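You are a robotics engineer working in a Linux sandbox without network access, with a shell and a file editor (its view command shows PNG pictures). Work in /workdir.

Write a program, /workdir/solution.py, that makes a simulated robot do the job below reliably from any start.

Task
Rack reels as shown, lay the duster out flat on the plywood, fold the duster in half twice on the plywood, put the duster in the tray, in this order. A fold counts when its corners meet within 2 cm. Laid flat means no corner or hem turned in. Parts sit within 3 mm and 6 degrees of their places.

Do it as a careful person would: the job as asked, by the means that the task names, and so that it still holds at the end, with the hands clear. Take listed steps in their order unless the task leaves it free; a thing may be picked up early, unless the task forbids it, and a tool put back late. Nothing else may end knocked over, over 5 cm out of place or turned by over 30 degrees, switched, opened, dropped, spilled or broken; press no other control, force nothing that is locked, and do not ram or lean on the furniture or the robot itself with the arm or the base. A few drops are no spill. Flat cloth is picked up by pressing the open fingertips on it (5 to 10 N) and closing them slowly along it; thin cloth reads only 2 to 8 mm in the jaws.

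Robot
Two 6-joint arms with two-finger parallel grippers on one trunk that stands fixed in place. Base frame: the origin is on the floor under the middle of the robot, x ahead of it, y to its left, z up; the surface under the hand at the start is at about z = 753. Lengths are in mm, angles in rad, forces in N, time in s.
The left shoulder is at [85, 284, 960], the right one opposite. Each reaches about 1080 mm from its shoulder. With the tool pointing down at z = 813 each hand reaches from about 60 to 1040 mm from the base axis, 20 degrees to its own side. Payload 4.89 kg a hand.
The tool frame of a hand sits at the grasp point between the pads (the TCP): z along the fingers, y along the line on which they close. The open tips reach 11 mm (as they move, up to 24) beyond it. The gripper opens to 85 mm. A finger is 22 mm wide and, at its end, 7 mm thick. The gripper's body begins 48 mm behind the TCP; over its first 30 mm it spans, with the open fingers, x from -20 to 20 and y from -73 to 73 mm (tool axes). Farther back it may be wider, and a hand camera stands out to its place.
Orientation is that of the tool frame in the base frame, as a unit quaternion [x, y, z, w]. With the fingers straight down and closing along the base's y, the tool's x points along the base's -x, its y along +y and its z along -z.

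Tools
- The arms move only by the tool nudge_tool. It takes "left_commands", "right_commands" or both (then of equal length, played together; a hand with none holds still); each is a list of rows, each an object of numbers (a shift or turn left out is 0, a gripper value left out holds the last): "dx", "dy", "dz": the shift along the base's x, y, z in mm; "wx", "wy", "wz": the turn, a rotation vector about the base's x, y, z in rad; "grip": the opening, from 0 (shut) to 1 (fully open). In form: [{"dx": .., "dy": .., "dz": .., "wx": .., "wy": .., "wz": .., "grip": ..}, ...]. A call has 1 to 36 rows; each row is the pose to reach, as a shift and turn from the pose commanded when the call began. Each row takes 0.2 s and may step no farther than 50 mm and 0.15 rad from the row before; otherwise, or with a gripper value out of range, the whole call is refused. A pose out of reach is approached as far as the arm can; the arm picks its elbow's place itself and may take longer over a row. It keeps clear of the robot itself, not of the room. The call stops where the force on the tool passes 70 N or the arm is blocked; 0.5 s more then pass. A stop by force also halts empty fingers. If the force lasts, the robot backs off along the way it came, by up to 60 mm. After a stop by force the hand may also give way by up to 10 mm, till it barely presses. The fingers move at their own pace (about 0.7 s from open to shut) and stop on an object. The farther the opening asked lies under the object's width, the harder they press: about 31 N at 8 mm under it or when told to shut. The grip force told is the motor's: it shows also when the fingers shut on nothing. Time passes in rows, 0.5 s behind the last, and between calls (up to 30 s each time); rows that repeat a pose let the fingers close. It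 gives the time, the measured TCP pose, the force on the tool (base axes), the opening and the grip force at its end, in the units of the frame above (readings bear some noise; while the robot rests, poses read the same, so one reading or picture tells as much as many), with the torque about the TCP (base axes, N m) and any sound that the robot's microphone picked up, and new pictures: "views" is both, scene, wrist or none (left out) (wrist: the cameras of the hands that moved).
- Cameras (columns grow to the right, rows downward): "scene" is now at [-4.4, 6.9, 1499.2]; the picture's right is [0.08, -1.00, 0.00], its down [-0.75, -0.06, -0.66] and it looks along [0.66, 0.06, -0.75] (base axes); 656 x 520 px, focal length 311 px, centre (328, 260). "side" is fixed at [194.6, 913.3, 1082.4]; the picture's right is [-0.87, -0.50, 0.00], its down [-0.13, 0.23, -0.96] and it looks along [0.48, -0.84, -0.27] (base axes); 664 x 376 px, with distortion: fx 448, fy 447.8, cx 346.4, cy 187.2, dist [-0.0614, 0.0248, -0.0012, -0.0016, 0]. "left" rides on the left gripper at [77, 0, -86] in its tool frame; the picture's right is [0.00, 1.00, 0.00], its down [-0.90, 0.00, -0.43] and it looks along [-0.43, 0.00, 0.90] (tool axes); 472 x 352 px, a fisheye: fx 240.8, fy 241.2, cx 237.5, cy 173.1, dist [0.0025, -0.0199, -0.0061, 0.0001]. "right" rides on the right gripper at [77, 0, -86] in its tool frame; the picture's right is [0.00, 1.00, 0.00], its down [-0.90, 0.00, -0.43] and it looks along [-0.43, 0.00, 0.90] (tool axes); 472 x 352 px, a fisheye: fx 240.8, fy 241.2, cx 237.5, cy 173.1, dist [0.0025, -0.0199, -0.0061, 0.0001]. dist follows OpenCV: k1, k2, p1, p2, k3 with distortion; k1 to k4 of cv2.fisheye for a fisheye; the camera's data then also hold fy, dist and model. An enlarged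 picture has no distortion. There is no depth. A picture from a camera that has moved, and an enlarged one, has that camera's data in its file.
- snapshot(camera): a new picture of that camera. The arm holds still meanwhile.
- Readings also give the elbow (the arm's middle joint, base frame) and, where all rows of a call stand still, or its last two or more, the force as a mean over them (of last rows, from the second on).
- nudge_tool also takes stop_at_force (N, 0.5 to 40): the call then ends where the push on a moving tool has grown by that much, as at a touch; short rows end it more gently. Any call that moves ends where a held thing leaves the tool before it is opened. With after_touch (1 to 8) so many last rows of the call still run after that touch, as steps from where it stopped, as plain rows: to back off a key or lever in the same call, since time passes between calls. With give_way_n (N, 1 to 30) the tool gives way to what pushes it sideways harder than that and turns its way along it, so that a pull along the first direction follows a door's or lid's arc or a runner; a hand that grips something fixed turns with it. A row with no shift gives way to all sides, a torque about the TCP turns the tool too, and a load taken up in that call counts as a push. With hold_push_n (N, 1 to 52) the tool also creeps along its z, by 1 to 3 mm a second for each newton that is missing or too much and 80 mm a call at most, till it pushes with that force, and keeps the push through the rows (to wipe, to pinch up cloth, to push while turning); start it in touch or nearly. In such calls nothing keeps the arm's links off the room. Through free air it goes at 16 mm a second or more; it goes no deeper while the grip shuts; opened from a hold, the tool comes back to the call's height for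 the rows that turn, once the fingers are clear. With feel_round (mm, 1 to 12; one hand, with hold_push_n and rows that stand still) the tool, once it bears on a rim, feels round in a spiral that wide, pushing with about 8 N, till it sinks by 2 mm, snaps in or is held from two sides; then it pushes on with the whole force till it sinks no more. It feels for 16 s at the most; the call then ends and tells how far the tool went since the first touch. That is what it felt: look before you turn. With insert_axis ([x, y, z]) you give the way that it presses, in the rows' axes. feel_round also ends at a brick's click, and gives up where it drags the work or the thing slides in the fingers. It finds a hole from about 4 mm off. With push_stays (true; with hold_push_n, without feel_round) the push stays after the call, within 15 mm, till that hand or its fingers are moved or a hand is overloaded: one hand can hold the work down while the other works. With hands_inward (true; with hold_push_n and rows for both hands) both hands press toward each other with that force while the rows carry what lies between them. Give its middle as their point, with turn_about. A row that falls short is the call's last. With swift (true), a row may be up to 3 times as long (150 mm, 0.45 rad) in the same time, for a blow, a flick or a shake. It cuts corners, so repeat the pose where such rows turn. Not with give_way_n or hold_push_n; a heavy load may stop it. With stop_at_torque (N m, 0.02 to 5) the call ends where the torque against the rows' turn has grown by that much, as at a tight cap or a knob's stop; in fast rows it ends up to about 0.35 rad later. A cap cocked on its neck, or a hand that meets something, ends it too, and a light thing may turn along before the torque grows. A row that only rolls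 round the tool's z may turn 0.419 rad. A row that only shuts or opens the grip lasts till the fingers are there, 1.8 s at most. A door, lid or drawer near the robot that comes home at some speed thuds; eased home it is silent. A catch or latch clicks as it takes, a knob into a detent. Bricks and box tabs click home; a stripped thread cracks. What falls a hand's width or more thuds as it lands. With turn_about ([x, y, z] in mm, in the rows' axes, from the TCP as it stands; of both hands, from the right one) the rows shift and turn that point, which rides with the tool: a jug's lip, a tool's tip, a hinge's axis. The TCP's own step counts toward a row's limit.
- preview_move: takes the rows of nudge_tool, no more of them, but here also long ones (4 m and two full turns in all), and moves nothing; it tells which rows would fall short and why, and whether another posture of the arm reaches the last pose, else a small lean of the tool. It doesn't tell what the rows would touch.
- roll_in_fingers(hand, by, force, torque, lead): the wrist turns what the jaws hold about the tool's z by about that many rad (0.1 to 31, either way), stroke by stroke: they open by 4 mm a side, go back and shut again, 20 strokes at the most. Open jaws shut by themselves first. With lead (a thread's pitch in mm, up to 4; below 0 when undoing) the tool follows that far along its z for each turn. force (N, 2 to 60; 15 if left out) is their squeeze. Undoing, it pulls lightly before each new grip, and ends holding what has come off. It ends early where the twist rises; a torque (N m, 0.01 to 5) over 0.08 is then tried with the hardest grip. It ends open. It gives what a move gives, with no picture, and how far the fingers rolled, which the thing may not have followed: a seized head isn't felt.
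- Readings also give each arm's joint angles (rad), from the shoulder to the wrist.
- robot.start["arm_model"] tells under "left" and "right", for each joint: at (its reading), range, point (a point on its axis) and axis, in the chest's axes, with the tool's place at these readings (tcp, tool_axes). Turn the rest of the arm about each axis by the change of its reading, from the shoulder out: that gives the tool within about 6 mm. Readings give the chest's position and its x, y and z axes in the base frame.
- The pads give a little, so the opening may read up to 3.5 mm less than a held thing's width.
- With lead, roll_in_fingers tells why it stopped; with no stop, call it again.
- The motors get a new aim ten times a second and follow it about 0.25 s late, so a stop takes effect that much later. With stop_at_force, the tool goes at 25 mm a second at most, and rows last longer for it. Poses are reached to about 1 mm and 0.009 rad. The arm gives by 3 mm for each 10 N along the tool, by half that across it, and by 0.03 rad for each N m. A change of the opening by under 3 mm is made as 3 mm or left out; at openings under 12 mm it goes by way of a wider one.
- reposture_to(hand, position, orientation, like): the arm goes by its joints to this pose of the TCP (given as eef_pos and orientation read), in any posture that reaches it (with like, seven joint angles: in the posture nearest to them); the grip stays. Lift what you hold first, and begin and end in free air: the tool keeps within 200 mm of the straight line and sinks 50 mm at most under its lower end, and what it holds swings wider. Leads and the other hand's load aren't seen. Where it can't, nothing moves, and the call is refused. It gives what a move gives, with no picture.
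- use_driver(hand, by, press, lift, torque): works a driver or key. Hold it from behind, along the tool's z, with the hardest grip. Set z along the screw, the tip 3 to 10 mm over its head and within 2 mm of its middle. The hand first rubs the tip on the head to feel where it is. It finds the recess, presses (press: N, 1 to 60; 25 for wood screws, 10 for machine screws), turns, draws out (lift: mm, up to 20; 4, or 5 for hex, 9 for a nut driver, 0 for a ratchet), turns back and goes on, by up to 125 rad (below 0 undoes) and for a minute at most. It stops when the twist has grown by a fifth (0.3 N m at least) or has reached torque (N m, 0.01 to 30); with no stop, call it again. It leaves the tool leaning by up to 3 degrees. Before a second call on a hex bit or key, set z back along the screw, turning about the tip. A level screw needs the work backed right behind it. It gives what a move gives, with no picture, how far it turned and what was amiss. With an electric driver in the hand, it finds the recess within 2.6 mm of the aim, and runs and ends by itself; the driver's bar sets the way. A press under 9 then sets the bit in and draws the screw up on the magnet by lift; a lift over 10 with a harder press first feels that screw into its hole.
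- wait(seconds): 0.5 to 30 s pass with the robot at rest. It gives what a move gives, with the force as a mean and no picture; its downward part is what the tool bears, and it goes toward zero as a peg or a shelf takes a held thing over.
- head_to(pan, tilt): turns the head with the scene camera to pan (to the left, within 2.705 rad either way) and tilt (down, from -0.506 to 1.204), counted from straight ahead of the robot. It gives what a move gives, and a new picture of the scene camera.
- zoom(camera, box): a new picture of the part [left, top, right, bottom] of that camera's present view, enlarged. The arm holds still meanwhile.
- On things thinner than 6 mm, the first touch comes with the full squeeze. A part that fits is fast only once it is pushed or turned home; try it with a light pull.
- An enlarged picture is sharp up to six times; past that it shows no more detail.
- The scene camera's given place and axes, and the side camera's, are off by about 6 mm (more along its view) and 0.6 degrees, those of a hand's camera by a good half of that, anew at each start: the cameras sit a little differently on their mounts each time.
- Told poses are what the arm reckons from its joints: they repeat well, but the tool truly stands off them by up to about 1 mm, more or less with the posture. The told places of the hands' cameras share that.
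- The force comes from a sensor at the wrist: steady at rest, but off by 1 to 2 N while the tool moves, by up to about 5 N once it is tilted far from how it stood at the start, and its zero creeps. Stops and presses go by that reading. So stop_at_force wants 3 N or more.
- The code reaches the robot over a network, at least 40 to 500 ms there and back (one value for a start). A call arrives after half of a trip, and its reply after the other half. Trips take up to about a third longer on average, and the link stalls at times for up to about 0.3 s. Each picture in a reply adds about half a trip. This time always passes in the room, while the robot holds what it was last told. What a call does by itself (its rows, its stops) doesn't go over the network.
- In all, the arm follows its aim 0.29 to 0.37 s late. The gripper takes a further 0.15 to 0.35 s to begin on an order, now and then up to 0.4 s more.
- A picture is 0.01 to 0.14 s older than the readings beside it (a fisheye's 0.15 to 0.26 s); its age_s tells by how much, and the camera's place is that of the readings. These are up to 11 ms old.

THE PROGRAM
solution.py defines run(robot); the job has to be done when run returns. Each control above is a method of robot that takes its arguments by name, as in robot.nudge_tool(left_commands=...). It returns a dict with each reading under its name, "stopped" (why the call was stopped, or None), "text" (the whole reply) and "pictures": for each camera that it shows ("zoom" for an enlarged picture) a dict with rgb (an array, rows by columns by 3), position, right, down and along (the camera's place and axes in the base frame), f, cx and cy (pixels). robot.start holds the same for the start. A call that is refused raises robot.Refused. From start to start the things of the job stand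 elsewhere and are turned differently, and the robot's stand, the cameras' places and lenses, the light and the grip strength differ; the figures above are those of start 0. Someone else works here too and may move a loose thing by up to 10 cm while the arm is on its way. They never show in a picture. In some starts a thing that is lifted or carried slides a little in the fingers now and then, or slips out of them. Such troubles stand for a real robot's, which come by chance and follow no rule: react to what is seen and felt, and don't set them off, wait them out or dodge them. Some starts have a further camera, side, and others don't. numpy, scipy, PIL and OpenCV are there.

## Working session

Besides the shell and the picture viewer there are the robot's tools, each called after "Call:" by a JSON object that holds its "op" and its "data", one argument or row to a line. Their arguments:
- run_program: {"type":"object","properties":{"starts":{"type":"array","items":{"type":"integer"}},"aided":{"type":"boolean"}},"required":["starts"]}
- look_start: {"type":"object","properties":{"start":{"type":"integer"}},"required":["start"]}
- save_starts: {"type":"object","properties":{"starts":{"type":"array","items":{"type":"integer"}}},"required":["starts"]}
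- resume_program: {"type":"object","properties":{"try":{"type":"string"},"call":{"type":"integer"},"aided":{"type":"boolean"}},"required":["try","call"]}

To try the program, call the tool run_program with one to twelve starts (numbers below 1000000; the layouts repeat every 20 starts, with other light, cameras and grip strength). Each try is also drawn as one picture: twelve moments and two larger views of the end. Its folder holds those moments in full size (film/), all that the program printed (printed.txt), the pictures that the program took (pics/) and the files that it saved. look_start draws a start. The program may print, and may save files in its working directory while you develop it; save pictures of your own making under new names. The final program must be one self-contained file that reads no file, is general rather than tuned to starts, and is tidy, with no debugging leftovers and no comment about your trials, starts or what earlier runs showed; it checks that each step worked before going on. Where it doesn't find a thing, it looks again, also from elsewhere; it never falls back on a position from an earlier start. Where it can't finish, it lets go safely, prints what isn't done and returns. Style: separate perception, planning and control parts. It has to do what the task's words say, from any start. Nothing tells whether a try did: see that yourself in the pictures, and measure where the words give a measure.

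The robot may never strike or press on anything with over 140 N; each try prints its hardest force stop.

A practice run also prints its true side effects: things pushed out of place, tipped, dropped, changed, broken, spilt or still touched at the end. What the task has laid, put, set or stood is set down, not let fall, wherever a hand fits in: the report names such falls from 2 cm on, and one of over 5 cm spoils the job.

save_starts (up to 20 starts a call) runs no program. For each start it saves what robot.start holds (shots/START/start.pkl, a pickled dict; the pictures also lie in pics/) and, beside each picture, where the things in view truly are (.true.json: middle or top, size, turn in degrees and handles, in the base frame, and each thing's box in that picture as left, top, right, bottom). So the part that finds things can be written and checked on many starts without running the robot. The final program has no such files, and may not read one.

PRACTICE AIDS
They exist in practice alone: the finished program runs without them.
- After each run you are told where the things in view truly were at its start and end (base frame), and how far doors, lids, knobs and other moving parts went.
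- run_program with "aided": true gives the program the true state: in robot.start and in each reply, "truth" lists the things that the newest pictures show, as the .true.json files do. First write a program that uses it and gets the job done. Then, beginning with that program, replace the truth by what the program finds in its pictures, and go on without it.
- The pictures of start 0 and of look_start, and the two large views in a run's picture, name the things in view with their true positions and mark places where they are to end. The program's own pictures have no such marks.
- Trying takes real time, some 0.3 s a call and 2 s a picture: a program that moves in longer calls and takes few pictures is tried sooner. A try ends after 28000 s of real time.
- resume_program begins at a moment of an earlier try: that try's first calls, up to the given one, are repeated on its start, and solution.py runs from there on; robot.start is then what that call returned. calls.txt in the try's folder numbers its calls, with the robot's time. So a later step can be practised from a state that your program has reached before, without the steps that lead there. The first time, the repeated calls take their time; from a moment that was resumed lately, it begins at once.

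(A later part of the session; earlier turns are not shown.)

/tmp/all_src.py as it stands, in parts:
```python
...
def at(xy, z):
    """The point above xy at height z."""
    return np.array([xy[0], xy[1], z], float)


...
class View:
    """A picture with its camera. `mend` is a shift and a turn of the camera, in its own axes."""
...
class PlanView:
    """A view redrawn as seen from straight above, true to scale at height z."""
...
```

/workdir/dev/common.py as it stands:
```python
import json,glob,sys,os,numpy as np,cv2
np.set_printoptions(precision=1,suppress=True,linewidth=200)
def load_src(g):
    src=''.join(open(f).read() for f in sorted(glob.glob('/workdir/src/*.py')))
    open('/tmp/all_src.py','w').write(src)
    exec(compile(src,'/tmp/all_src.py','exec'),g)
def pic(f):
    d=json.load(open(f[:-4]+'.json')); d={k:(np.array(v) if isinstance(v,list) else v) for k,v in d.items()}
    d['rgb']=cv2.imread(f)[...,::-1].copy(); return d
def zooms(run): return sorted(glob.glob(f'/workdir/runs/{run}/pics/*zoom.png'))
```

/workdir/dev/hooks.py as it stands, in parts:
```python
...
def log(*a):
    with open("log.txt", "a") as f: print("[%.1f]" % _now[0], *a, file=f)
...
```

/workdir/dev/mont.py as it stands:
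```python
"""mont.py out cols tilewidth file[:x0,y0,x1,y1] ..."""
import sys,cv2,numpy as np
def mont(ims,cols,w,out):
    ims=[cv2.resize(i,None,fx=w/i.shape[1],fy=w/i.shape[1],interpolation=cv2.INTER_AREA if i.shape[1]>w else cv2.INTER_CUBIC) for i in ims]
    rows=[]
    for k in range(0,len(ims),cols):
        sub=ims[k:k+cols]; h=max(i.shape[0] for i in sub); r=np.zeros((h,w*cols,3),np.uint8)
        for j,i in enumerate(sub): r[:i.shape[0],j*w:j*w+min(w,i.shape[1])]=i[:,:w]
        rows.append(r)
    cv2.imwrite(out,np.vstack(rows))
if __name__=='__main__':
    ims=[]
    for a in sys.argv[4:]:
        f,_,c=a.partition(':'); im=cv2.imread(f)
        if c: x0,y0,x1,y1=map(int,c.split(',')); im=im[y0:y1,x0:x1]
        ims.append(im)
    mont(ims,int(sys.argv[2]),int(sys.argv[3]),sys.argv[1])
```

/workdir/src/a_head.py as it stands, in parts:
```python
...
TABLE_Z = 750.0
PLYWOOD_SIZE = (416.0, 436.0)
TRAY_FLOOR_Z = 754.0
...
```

View /workdir/start0/pics/000_scene.png

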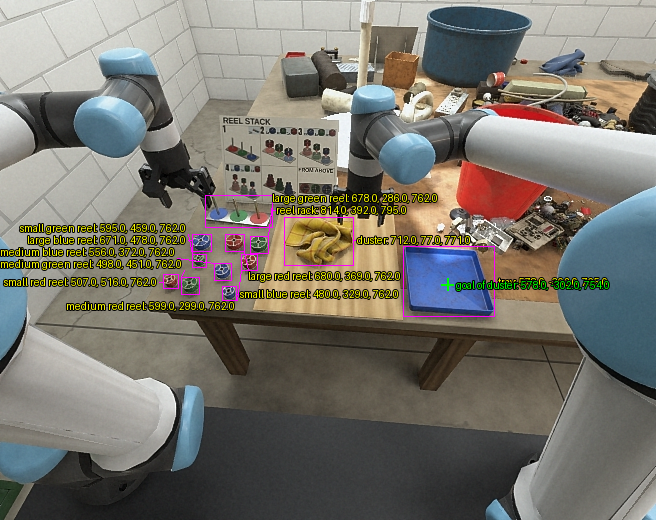

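```bash
cd /workdir && python3 - <<'E'
import json,glob,numpy as np
np.set_printoptions(precision=0,suppress=True,linewidth=220)
T=json.load(open(glob.glob('shots/0/pics/*scene.true.json')[0]))
for t in (T if isinstance(T,list) else T.get('things',T)):
    if 'reel' not in t['name'] or 'rack' in t['name']: print(t)
for s in range(20):
    D={}
    for f in glob.glob(f'shots/{s}/pics/*.true.json'):
        T=json.load(open(f))
        for t in (T if isinstance(T,list) else T.get('things',T)): D[t['name']+('_top' if 'top' in t else '')]=t
    p=np.array(D['plywood_top']['top'][:2]); 
    g=lambda n:(np.array(D[n]['centre'][:2])-p) if n in D else None
    C=np.array(D['duster']['own_corners']) if 'duster' in D else None
    print(s,'ply',p,'tray',g('tray'),round(D['tray']['yaw']),'rack',g('reel rack'),round(D['reel rack']['yaw']),'heap',g('duster'),'c2,c3',C is not None and (C[2:,:2]-p).ravel(),[k for k in D if 'reel' not in k and k not in('tray','duster','plywood_top')])
E
```

```text
{'name': 'reel rack', 'centre': [814.0, 392.0, 795.0], 'size': [230.0, 70.0, 90.0], 'yaw': 85.0, 'tilt': 0, 'foot_top_z': [750.0, 840.0], 'box': [205, 195, 272, 227]}
{'name': 'duster', 'centre': [712.0, 77.0, 771.0], 'corners': [[818.0, -20.0, 758.0], [787.0, 176.0, 771.0], [689.0, 206.0, 757.0], [629.0, 36.0, 761.0]], 'top_z': 807.0, 'own_corners': [[668.0, 107.0, 756.0], [689.0, 0.0, 756.0], [818.0, -20.0, 758.0], [689.0, 206.0, 757.0]], 'lies_open': 0.36, 'box': [284, 217, 353, 265]}
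{'name': 'plywood', 'top': [655.0, 40.0, 753.0], 'size': [416.0, 436.0], 'yaw': -90.0}
{'name': 'tray', 'top': [578.0, -302.0, 754.0], 'size': [218.0, 218.0], 'yaw': -90.0}
{'name': 'tray', 'centre': [578.0, -302.0, 765.0], 'size': [226.0, 226.0, 30.0], 'yaw': -90.0, 'tilt': 0, 'foot_top_z': [750.0, 780.0], 'box': [403, 246, 494, 316]}
0 ply [655.  40.] tray [ -77. -342.] -90 rack [159. 352.] 85 heap [57. 37.] c2,c3 [163. -60.  34. 166.] ['tray_top']
1 ply [655.  40.] tray [ -89. -379.] -87 rack [162. 363.] -89 heap [  6. -56.] c2,c3 [  58. -181.   31.   80.] ['tray_top', 'shard']
2 ply [705.  90.] tray [ -77. -342.] -90 rack [134. 352.] -86 heap [ 14. -34.] c2,c3 [  74. -167.   39.   98.] ['tray_top']
3 ply [655.  40.] tray [ -86. -383.] -88 rack [138. 366.] -85 heap [ 34. -27.] c2,c3 [  78. -159.   73.  109.] ['tray_top']
4 ply [655.  90.] tray [ -89. -358.] -90 rack [100. 355.] -90 heap [ 48. -42.] c2,c3 [ 151. -143.   24.   90.] ['tray_top']
5 ply [605.  40.] tray [ -83. -349.] -87 rack [148. 362.] -94 heap [ 45. -24.] c2,c3 [  97. -156.   81.  107.] ['tray_top']
6 ply [ 655. -110.] tray [ -77. -342.] -90 rack [155. 304.] -98 heap [ 96. -32.] c2,c3 [ 153. -147.  108.  108.] ['tray_top', 'shard']
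7 ply [655. -60.] tray [ -92. -344.] -88 rack [ 88. 357.] 88 heap [56. 51.] c2,c3 [114. -67.  65. 189.] ['tray_top', 'leaflet']
8 ply [555. -10.] tray [ -84. -374.] -89 rack [144. 355.] 69 heap [3. 3.] c2,c3 [ 101. -103.   16.  148.] ['tray_top']
9 ply [655. -60.] tray [ -77. -342.] -90 rack [116. 330.] 99 heap [-18. -22.] c2,c3 [  63. -129.  -56.   99.] ['tray_top']Traceback (most recent call last):
  File "<stdin>", line 14, in <module>
KeyError: 'tray'
```

```bash
cd /workdir && ls runs/016_start1 runs/016_start1/pics | head -60; cat runs/016_start1/printed.txt | head -60; tail -5 runs/016_start1/moves.txt
```

```text
runs/016_start1:
calls.txt
film
film.png
log.txt
moves.txt
pics
printed.txt
solution.py
truths.jsonl

runs/016_start1/pics:
000_left.json
000_left.png
000_right.json
000_right.png
000_scene.json
000_scene.png
000_side.json
000_side.png
003_zoom.json
003_zoom.png
006_zoom.json
006_zoom.png
008_zoom.json
008_zoom.png
011_zoom.json
011_zoom.png
013_zoom.json
013_zoom.png
016_zoom.json
016_zoom.png
022_zoom.json
022_zoom.png
030_zoom.json
030_zoom.png
037_zoom.json
037_zoom.png
045_zoom.json
045_zoom.png
051_zoom.json
051_zoom.png
059_zoom.json
059_zoom.png
066_zoom.json
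066_zoom.png
073_zoom.json
073_zoom.png
080_zoom.json
080_zoom.png
087_zoom.json
087_zoom.png
093_zoom.json
093_zoom.png
101_zoom.json
101_zoom.png
107_zoom.json
107_zoom.png
114_zoom.json
114_zoom.png
107 [217.0] {'left_commands': 3} | l [814.6 478.5 878.2] F[-0.5 -0.2 -0.1] gap 33.6 gf 43.7 
108 [219.9] {'left_commands': 5, 'stop_at_force': 7} | l [814.5 478.8 841.3] F[-0.1 -0.6  1. ] gap 33.6 gf 44.6 
109 [221.5] {'left_commands': 1} | l [814.5 478.8 841.3] F[-0.2 -0.5  0.4] gap 45.4 gf 0.0 
110 [222.8] {'left_commands': 2} | l [814.6 478.9 894.5] F[ 0.1 -0.4 -1.6] gap 45.4 gf 0.1 
111 [225.2] {'left_commands': 7} | l [ 731.1  402.4 1084.7] F[-0.2 -0.8  0.1] gap 45.4 gf 0.0 
```

```bash
cd /workdir && python3 - <<'E'
import json,glob,numpy as np
np.set_printoptions(precision=0,suppress=True,linewidth=220)
for s in range(7,20):
    D={}
    for f in glob.glob(f'shots/{s}/pics/*.true.json'):
        T=json.load(open(f))
        for t in (T if isinstance(T,list) else T.get('things',T)): D[t['name']+('_top' if 'top' in t else '')]=t
    p=np.array(D['plywood_top']['top'][:2]); 
    g=lambda n:(np.array(D[n]['centre'][:2])-p) if n in D else None
    C=np.array(D['duster']['own_corners']) if 'duster' in D else None
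    print(s,'ply',p,'tray',g('tray'),D.get('tray',{}).get('yaw'),'rack',g('reel rack'),D.get('reel rack',{}).get('yaw'),'heap',g('duster'),'c2,c3',C is not None and (C[2:,:2]-p).ravel(),[(k,g(k),D[k].get('size'),D[k].get('yaw')) for k in D if 'reel' not in k and k not in('tray','duster','plywood_top','tray_top')])
E
```

```text
7 ply [655. -60.] tray [ -92. -344.] -88.0 rack [ 88. 357.] 88.0 heap [56. 51.] c2,c3 [114. -67.  65. 189.] [('leaflet', array([342., 253.]), [420.0, 193.0, 265.0], -90.0)]
8 ply [555. -10.] tray [ -84. -374.] -89.0 rack [144. 355.] 69.0 heap [3. 3.] c2,c3 [ 101. -103.   16.  148.] []
9 ply [655. -60.] tray [ -77. -342.] -90.0 rack [116. 330.] 99.0 heap [-18. -22.] c2,c3 [  63. -129.  -56.   99.] []
10 ply [705.  90.] tray None None rack [158. 371.] -88.0 heap [-8. 36.] c2,c3 [ 82. -83.  -2. 179.] []
11 ply [705. -60.] tray [ -77. -342.] -90.0 rack [135. 362.] -104.0 heap [22. 10.] c2,c3 [  47. -127.   94.  140.] [('shard', array([ 153., -366.]), [43.0, 21.0, 14.0], 147.0)]
12 ply [ 555. -110.] tray [ -77. -342.] -90.0 rack [ 88. 363.] -92.0 heap [62. 38.] c2,c3 [170. -39.  25. 173.] [('shard', array([ 153., -366.]), [43.0, 21.0, 14.0], 147.0), ('leaflet', array([336., 247.]), [420.0, 193.0, 265.0], -90.0)]
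13 ply [705.  90.] tray [ -81. -353.] -90.0 rack [ 99. 348.] -90.0 heap [ 73. -36.] c2,c3 [ 128. -164.  109.   99.] []
14 ply [655.  90.] tray [ -88. -356.] -91.0 rack [171. 369.] -100.0 heap [12. 30.] c2,c3 [ 98. -77.   0. 168.] [('shard', array([ 153., -366.]), [43.0, 21.0, 14.0], 147.0)]
15 ply [705. -10.] tray [ -94. -346.] -89.0 rack [158. 333.] 85.0 heap [-9. 14.] c2,c3 [ 83. -80. -59. 128.] []
16 ply [ 605. -110.] tray [ -77. -342.] -90.0 rack [ 89. 354.] -91.0 heap [19. 38.] c2,c3 [ 36. -93.  67. 163.] []
17 ply [705. -60.] tray [ -89. -351.] -92.0 rack [132. 382.] 109.0 heap [-23.  29.] c2,c3 [ 59. -81. -18. 171.] []
18 ply [605. -60.] tray [ -77. -342.] -90.0 rack [179. 370.] -97.0 heap [46. 23.] c2,c3 [  69. -113.  104.  151.] [('shard', array([ 128., -406.]), [42.0, 25.0, 8.0], 168.0)]
19 ply [655.  40.] tray [ -94. -348.] -89.0 rack [100. 355.] -90.0 heap [64. 20.] c2,c3 [165. -72.   9. 137.] [('shard', array([ 128., -406.]), [42.0, 25.0, 8.0], 168.0)]
```

```bash
cd /workdir && python3 dev/mont.py dev/o.png 3 640 $(for s in 1 6 7 8 12 16; do echo runs/015_start$s/pics/011_zoom.png; done)
```

```text
(no output)
```

View /workdir/dev/o.png

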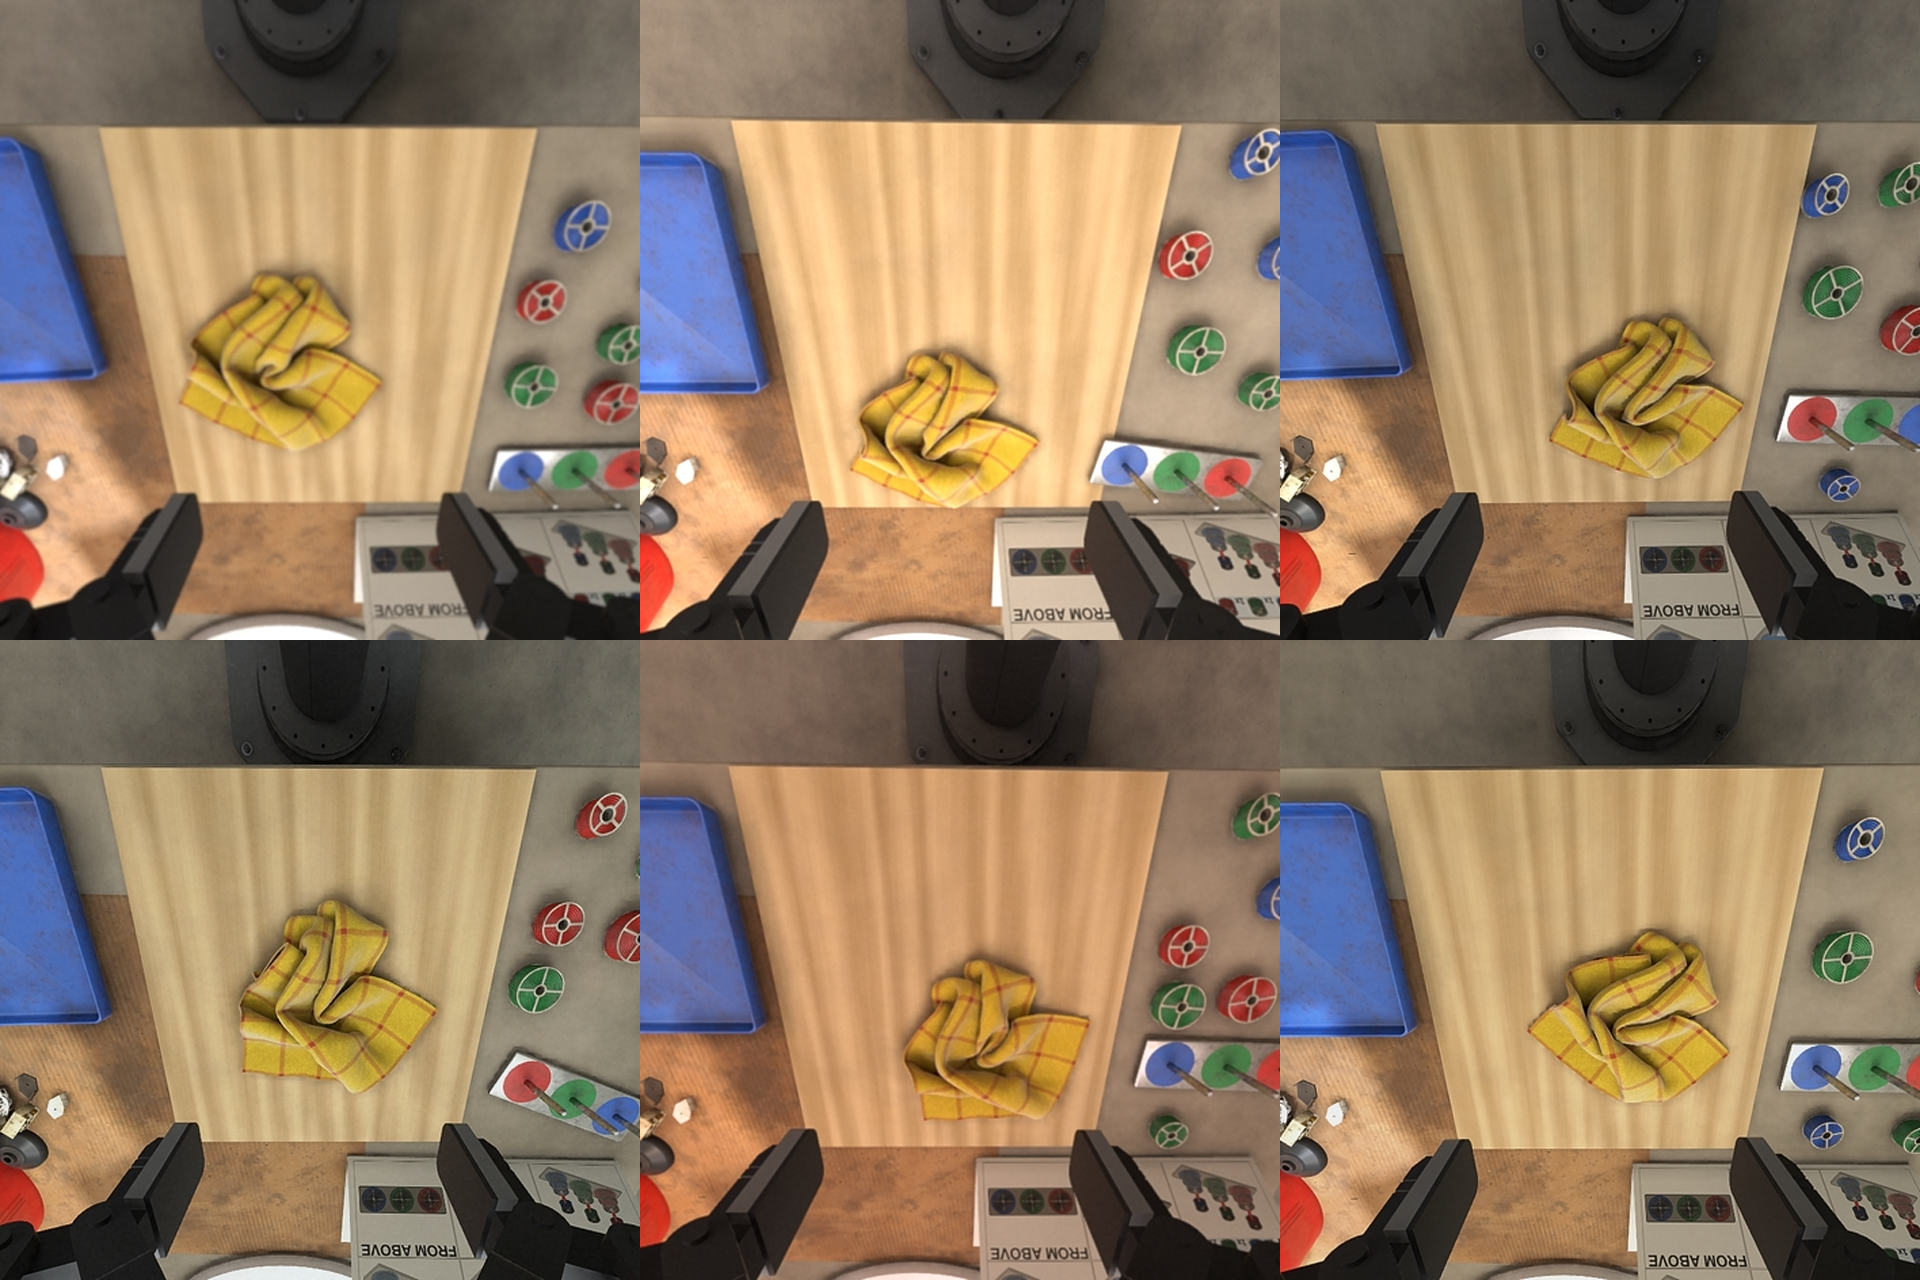

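```bash
cd /workdir/dev && cat > t4.py <<'E'
from common import *
load_src(globals())
for s in [1,4,6,7,8,9,12,15,16,19]:
    run=f'015_start{s}'; T=json.load(open(f'/workdir/runs/{run}/truth.json')); p=np.array(T['plywood_top']['top'][:2])
    v=View(pic(zooms(run)[4])); plan=PlanView(v,p,300,753,1.0); L=np.log(plan.rgb[...,:2].mean(-1)+8)
    out=[]
    prof=ndimage.gaussian_filter1d(np.median(L[:,200:400],axis=1),1,order=1); x=300-np.arange(601)
    out+= [x[50:150][prof[50:150].argmax()], x[450:550][prof[450:550].argmin()]]
    prof=ndimage.gaussian_filter1d(np.median(L[300:480,:],axis=0),1,order=1)
    out+= [x[50:150][prof[50:150].argmax()], x[450:550][prof[450:550].argmin()]]
    print(s,out,out[0]-out[1],out[2]-out[3],v.position-at(p,753))
E
python3 t4.py
```

```text
1 [np.int64(216), np.int64(-220), np.int64(206), np.int64(-210)] 436 416 [-101.7   -0.4  425.9]
4 [np.int64(231), np.int64(-224), np.int64(213), np.int64(-220)] 455 433 [-100.3   -1.   427.2]
6 [np.int64(225), np.int64(-223), np.int64(212), np.int64(-215)] 448 427 [-100.2    0.2  425.8]
7 [np.int64(218), np.int64(-220), np.int64(209), np.int64(-209)] 438 418 [-98.7  -1.2 426.7]
8 [np.int64(213), np.int64(-223), np.int64(206), np.int64(-207)] 436 413 [-101.7   -0.3  425.9]
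9 [np.int64(218), np.int64(-222), np.int64(212), np.int64(-205)] 440 417 [-98.5   1.9 427. ]
12 [np.int64(218), np.int64(-225), np.int64(202), np.int64(-217)] 443 419 [-101.7   -1.3  425.9]
15 [np.int64(222), np.int64(-224), np.int64(212), np.int64(-215)] 446 427 [-100.3   -1.7  426.8]
16 [np.int64(228), np.int64(-216), np.int64(211), np.int64(-211)] 444 422 [-98.7  -1.2 425.2]
19 [np.int64(217), np.int64(-219), np.int64(208), np.int64(-207)] 436 415 [-100.5    0.3  426.5]
```

```bash
cd /workdir && grep -h mend runs/016_*/log.txt | cut -c1-150; sed -i 's/PLYWOOD_SIZE = (416.0, 436.0)/PLYWOOD_SIZE = (436.0, 416.0)/' src/a_head.py; cd dev; python3 t2.py | grep scene; cat ../runs/016_start4/log.txt | head -40 | cut -c1-220
```

```text
[22.3] mend [-0.3 -0.5 -6.3] [-1.7  1.7  0.8] 36 Rack(middle=array([815.3, 402.6]), axis=1.5841804320011434, levels=[0, 0, 0])
[24.1] mend [-3.1 -2.7  3.6] [-1.1  0.2  1.5] 35 Rack(middle=array([804.3, 439.5]), axis=1.5742488642742012, levels=[0, 0, 0])
[22.2] mend [ 2.   1.7 -4.9] [ 0.9 -1.3  0.4] 35 Rack(middle=array([752.2, 395.6]), axis=1.5690576789979667, levels=[0, 0, 0])
[25.7] mend [ 4.3 -4.3 13.7] [ 1.1 -2.4  1.4] 35 Rack(middle=array([754.5, 444.1]), axis=1.5656185848567363, levels=[0, 0, 0])
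[23.1] mend [ 0.5 -0.6  5.8] [1.  2.2 0.8] 35 Rack(middle=array([812.1, 193.3]), axis=1.4446332539860178, levels=[0, 0, 0])
[21.0] mend [-1.9  0.9 -0.4] [0.2 0.5 1.3] 35 Rack(middle=array([743. , 298.6]), axis=-1.6056471820859388, levels=[0, 0, 0])
1 scene: duster [11.5  9.1] tray [0.4 4.5] ply [7.5 5.1] hand ply [-2.5 -0.9] 0.2
4 scene: duster [-4.4  8.6] tray [-15.5   9.5] ply [-8.4  0.6] hand ply [ -6.4 -13.4] 0.2
6 scene: duster [-18.9  14.4] tray [-21.5  15. ] ply [-16.9   2.4] hand ply [-0.9  0.4] 0.2
7 scene: duster [4.6 6.7] tray [-3.3  1.9] ply [ 4.6 -0.3] hand ply [-1.4 -0.3] 0.2
8 scene: duster [-1.4 11.8] tray [-14.4   4.5] ply [-12.4   0.8] hand ply [-4.4 -1.2] 0.2
9 scene: duster [-10.5   7.9] tray [-14.  10.] ply [-6.5  1.9] hand ply [-0.5  3.9] 0.2
12 scene: duster [ 9.1 17.7] tray [0.5 9. ] ply [7.1 3.7] hand ply [-2.9 -6.3] 0.2
15 scene: duster [1.4 5.8] tray [-4.1  0.4] ply [ 4.4 -2.2] hand ply [-1.6  1.8] 0.2
16 scene: duster [  1.6 -10.8] tray [ -7.5 -10.5] ply [ -1.4 -14.8] hand ply [6.6 1.2] 0.1
19 scene: duster [5.2 1.8] tray [-4.5 -1.5] ply [ 5.2 -4.2] hand ply [-2.8 -0.2] 0.2
[5.0] survey [601.1 508. ] Rack(middle=array([762.8, 439.4]), axis=1.566474330960426, levels=[0, 0, 0]) [(0, 0), (0, 1), (0, 2), (1, 0), (1, 1), (1, 2), (2, 0), (2, 1), (2, 2)]
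[25.7] mend [ 4.3 -4.3 13.7] [ 1.1 -2.4  1.4] 35 Rack(middle=array([754.5, 444.1]), axis=1.5656185848567363, levels=[0, 0, 0])
[33.8] pick large blue reel [649.7 567.1 774. ] moved [-0.4  0.2  0. ] err [-0.3 -0.9] yaw 0.00
[44.7] held [-0.2 -0.4 -0.7] [0.5 0.1] 0.99 err [ 0.4 -0.5] peg [0.7 0.3] err [-0.2 -0.7]
[52.0] thread [ 0.3  0.8 -0.6] [0.0, 0.0, -0.6] stopped in row 9 (left hand): the force on the tool changed by as much as was asked; the commanded pose now lies on the row's line, as far along as the tool got
[57.6] pick large green reel [854.9 472.8 774. ] moved [0.3 0.7 0. ] err [-0.1 -1.2] yaw 0.70
[67.9] held [ 1.1 -0.2 -1.3] [0. 0.] 0.97 err [-0.1 -0.3] peg [0.4 0.4] err [-0.2 -0.5]
[75.3] thread [ 0.7 -0.5 -0.4] [-1.0, 0.3, 4.2] None
[82.9] pick large red reel [606.  435.8 774. ] moved [ 0.3 -0.4  0. ] err [-0.  -0.2] yaw 0.60
[94.2] held [ 0.7 -1.7 -0.2] [-0.2  0.1] 0.94 err [ 0.4 -0.6] peg [0.3 0.1] err [ 0.1 -0.8]
[101.5] thread [ 0.1 -0.2 -0.8] [-0.4, 0.2, 4.1] None
[108.1] pick medium blue reel [500.7 455.9 774. ] moved [-0.2 -0.3  0. ] err [-0.3 -0.1] yaw 0.00
[119.2] held [ 0.1 -0.8 -0.2] [0. 0.] 0.99 err [ 0.2 -0.6] peg [1.4 0.9] err [0.5 0. ]
[125.9] thread [ 0.1 -0.6 -0.3] [0.2, -0.2, 0.5] stopped in row 7 (left hand): the force on the tool changed by as much as was asked; the commanded pose now lies on the row's line, as far along as the tool got
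[131.8] pick medium green reel [568.5 531.2 774. ] moved [-0.4  0.3  0. ] err [-0.5 -0.8] yaw 0.55
[142.3] held [-0.3 -0.8 -0.3] [-0.3 -0.2] 0.96 err [ 0.2 -0.5] peg [ 1.1 -0. ] err [ 0.6 -1. ]
[148.6] thread [ 0.3 -0.2 -0.6] [-0.9, -1.1, 4.5] None
[154.8] pick medium red reel [603.7 357.  774. ] moved [0.9 0.  0. ] err [-0.3 -0. ] yaw 0.00
[165.8] held [-0.3 -1.  -1.2] [-0.8 -0.2] 0.94 err [-0.4 -0.9] peg [0.5 0.3] err [ 0.3 -0.6]
[172.0] thread [ 0.7 -0.4 -0.5] [-2.0, -0.3, 5.7] None
[178.3] pick small blue reel [512.8 575.5 774. ] moved [-0.5 -0.2  0. ] err [-0.2 -0.5] yaw 0.00
[186.8] TROUBLE a move was cut short: stopped in row 5 (left hand): the held thing left the tool; the commanded pose is now the measured one
[189.3] survey [614.9 474.5] Rack(middle=array([755.1, 444.1]), axis=1.5693105765043123, levels=[0, 0, 1]) [(0, 2), (1, 2), (2, 2)]
[196.2] survey [614.9 474.5] Rack(middle=array([755.1, 444.1]), axis=1.5693105765043123, levels=[0, 0, 1]) [(0, 2), (1, 2), (2, 2)]
[201.5] survey [714.9 474.5] Rack(middle=array([755.1, 444.1]), axis=1.5693105765043123, levels=[0, 0, 1]) [(0, 2), (1, 2), (2, 2)]
[205.9] survey [494.9 474.5] Rack(middle=array([755.1, 444.1]), axis=1.5693105765043123, levels=[0, 0, 1]) [(0, 2), (1, 2), (2, 1), (2, 2)]
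[210.5] survey [614.9 254.5] Rack(middle=array([755.1, 444.1]), axis=1.5693105765043123, levels=[0, 0, 1]) [(0, 1), (0, 2), (1, 2), (2, 1), (2, 2)]
[215.6] survey [614.9 634.5] Rack(middle=array([755.1, 444.1]), axis=1.5693105765043123, levels=[0, 0, 1]) [(0, 1), (0, 2), (1, 2), (2, 1), (2, 2)]
[221.1] survey [514.9 124.5] Rack(middle=array([755.1, 444.1]), axis=1.5693105765043123, levels=[0, 0, 1]) [(0, 1), (0, 2), (1, 2), (2, 1), (2, 2)]
[225.5] survey [714.9 124.5] Rack(middle=array([755.1, 444.1]), axis=1.5693105765043123, levels=[0, 0, 1]) [(0, 1), (0, 2), (1, 2), (2, 1), (2, 2)]
[225.5] Traceback (most recent call last):
  File "solution.py", line 592, in run
    self.place(reel, yaw)
    ~~~~~~~~~~^^^^^^^^^^^
  File "solution.py", line 688, in place
    arms.move(left=[arms.pose("left").raised_to(TRAVEL_Z), hover], step=40, rest=2)
    ~~~~~~~~~^^^^^^^^^^^^^^^^^^^^^^^^^^^^^^^^^^^^^^^^^^^^^^^^^^^^^^^^^^^^^^^^^^^^^^
  File "solution.py", line 549, in move
    raise Trouble(f"a move was cut short: {stopped}")
<run_path>.Trouble: a move was cut short: stopped in row 5 (left hand): the held thing left the tool; the commanded pose is now the measured one
```

```bash
cd /workdir && python3 - <<'E'
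import pickle,numpy as np
s=pickle.load(open('shots/0/start.pkl','rb')); print(s.keys()); m=s['arm_model']['left']
print(m)
print({k:v for k,v in s['pictures']['left'].items() if k!='rgb'})
E
grep -B2 -A2 TROUBLE runs/016_start7/log.txt runs/016_start19/log.txt | cut -c1-200 | head -40; grep -n "fell\|short" runs/016_start6/moves.txt | cut -c1-400 | head; python3 -c "
import cv2;print(cv2.imread('/workdir/runs/016_start1/pics/003_zoom.png').shape)"
```

```text
dict_keys(['stopped', 'text', 'time', 'left_eef_pos', 'left_orientation', 'left_force', 'left_moment', 'left_finger_gap', 'left_grip_force', 'left_joint angles', 'left_elbow', 'right_eef_pos', 'right_orientation', 'right_force', 'right_moment', 'right_finger_gap', 'right_grip_force', 'right_joint angles', 'right_elbow', 'chest position', 'chest axes', 'head pan, tilt', 'pictures', 'arm_model'])
{'at': [-0.17942, -0.08674, 0.0, 1.88112, 1.79629, 1.57219, -0.1775], 'range': [[-2.96706, 2.96706], [-1.65806, 1.95477], [0.0, 0.0], [0.03491, 2.86234], [-1.15192, 4.76475], [-2.96706, 2.96706], [-3.05433, 3.05433]], 'point': [[60.0, 420.0, 0.0], [84.6, 284.2, 0.0], [84.6, 284.2, 0.0], [25.1, 406.5, 423.4], [401.2, 474.8, 336.5], [423.8, 349.8, 336.5], [522.4, 367.8, 236.7]], 'axis': [[0.0, 0.0, -1.0], [-0.1784, 0.984, 0.0], [0.0, 0.0, 0.0], [-0.1784, 0.984, 0.0], [0.1784, -0.984, 0.0], [0.984, 0.1784, 0.002], [-0.0017, -0.0017, 1.0]], 'slides': [False, False, False, False, False, False, False], 'tcp': [522.6, 368.1, 94.6], 'tool_axes': [[-1.0, -0.0019, -0.0017], [-0.0019, 1.0, 0.0017], [0.0017, 0.0017, -1.0]]}
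{'position': array([ 446.8,  368.3, 1139.5]), 'right': array([-0.0023,  1.    ,  0.0016]), 'down': array([0.9016, 0.0014, 0.4326]), 'along': array([ 0.4326,  0.0025, -0.9016]), 'f': 240.8, 'cx': 237.5, 'cy': 173.1, 'fy': 241.2, 'dist': array([ 0.0025, -0.0199, -0.0061,  0.0001]), 'model': 'fisheye', 'age_s': 0.196}
runs/016_start7/log.txt-[60.5] thread [ 0.5 -0.7 -0.8] [-0.7, 0.2, 0.3] stopped in row 9 (left hand): the force on the tool changed by as much as was asked; the commanded pose now lies on the row's li
runs/016_start7/log.txt-[65.0] pick large red reel [624.8 305.3 774. ] moved [ 0.2 -0.   0. ] err [-0.2  0.3] yaw 0.00
runs/016_start7/log.txt:[72.1] TROUBLE the jaws did not close on the large red reel
runs/016_start7/log.txt-[75.3] survey [597.9 308.6] Rack(middle=array([743.2, 298.9]), axis=-1.6128524686916204, levels=[0, 1, 1]) [(0, 0), (0, 1), (0, 2), (1, 1), (1, 2), (2, 1), (2, 2)]
runs/016_start7/log.txt-[81.1] pick large red reel [634.4 378.4 774. ] moved [ 0.4 -0.7  0. ] err [0.4 0.4] yaw 0.00
--
runs/016_start19/log.txt-[160.5] thread [ 0.1 -0.5  0.2] [-0.9, -0.2, 0.6] stopped in row 5 (left hand): the force on the tool changed by as much as was asked; the commanded pose now lies on the row's
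runs/016_start19/log.txt-[165.2] pick small green reel [485.5 340.1 774. ] moved [-0.7  0.   0. ] err [-2.5  1.1] yaw 0.00
runs/016_start19/log.txt:[171.8] TROUBLE the jaws did not close on the small green reel
runs/016_start19/log.txt-[175.2] survey [598.1 414.5] Rack(middle=array([752.1, 394.3]), axis=1.5645088856512106, levels=[2, 2, 0]) [(0, 2), (1, 2)]
runs/016_start19/log.txt-[181.0] survey [598.1 414.5] Rack(middle=array([752.1, 394.3]), axis=1.5645088856512106, levels=[2, 2, 0]) [(0, 2), (1, 2)]
(472, 472, 3)
```

```bash
cd /workdir && tail -3 runs/016_start6/moves.txt | cut -c1-500; grep -v "F\[.*gf [0-9.]* $" runs/015_start6/moves.txt | cut -c1-500; python3 - <<'E'
import pickle,numpy as np
for i in range(0,20,2):
    s=pickle.load(open(f'/workdir/shots/{i}/start.pkl','rb')); print(i,s['chest position'],s['arm_model']['left']['point'][0],s['arm_model']['right']['point'][0],s['left_eef_pos'],s['right_eef_pos'],s['head pan, tilt'],list(s['pictures']))
E
```

```text
151 [322.2] {'left_commands': 10} | l [ 731.9  355.  1084. ] F[ 0.   0.5 -0.5] gap 45.2 gf 0.0 
153 [328.1] {'left_commands': 13} | l [ 687.9 -141.8 1083.5] F[-0.7 -0.1 -0.2] gap 45.2 gf 0.0 
155 [331.0] {'left_commands': 6} | l [ 688.7 -141.9 1083.6] F[-1.4  0.4 -0.6] gap 45.2 gf 0.0 
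0 [0.1, 0.0, 960.0] [60.0, 420.0, 0.0] [60.0, -420.0, 0.0] [522.4, 368.2, 1054.6] [559.7, -31.4, 996.4] [0.084, 0.853] ['scene', 'right', 'left', 'side']
2 [0.3, -0.0, 959.9] [60.0, 420.0, 0.0] [60.0, -420.0, 0.0] [474.7, 450.8, 1018.9] [560.9, -14.9, 1038.7] [0.166, 0.813] ['scene', 'right', 'left', 'side']
4 [0.1, -0.1, 960.2] [60.0, 420.0, 0.0] [60.0, -420.0, 0.0] [541.1, 508.1, 1044.2] [559.8, -23.7, 1083.3] [0.175, 0.862] ['scene', 'right', 'left', 'side']
6 [0.0, -0.0, 960.1] [60.0, 420.0, 0.0] [60.0, -420.0, 0.0] [587.9, 284.7, 1029.1] [614.5, -294.0, 1092.5] [-0.054, 0.862] ['scene', 'right', 'left', 'side']
8 [0.1, 0.0, 959.9] [60.0, 420.0, 0.0] [60.0, -420.0, 0.0] [562.8, 443.5, 1061.7] [550.4, -107.4, 1089.3] [0.037, 0.923] ['scene', 'right', 'left', 'side']
10 [0.1, -0.1, 960.1] [60.0, 420.0, 0.0] [60.0, -420.0, 0.0] [437.2, 435.9, 1106.2] [473.7, -21.8, 1123.4] [-0.009, 0.656] ['scene', 'right', 'left', 'side']
12 [-0.1, 0.3, 960.1] [60.0, 420.0, 0.0] [60.0, -420.0, 0.0] [565.7, 278.9, 1048.1] [621.2, -209.4, 1022.7] [-0.126, 0.956] ['scene', 'right', 'left', 'side']
14 [0.1, -0.1, 960.1] [60.0, 420.0, 0.0] [60.0, -420.0, 0.0] [472.7, 497.3, 1084.5] [560.1, -9.2, 1002.4] [0.101, 0.846] ['scene', 'right', 'left', 'side']
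16 [0.1, -0.0, 959.9] [60.0, 420.0, 0.0] [60.0, -420.0, 0.0] [565.7, 293.4, 1109.9] [527.2, -189.7, 1074.3] [-0.113, 0.904] ['scene', 'right', 'left', 'side']
18 [-0.2, -0.1, 959.9] [60.0, 420.0, 0.0] [60.0, -420.0, 0.0] [657.7, 408.3, 1096.6] [630.2, -241.3, 1084.9] [-0.007, 0.874] ['scene', 'right', 'left', 'side']grep: runs/015_start6/moves.txt: No such file or directory
```

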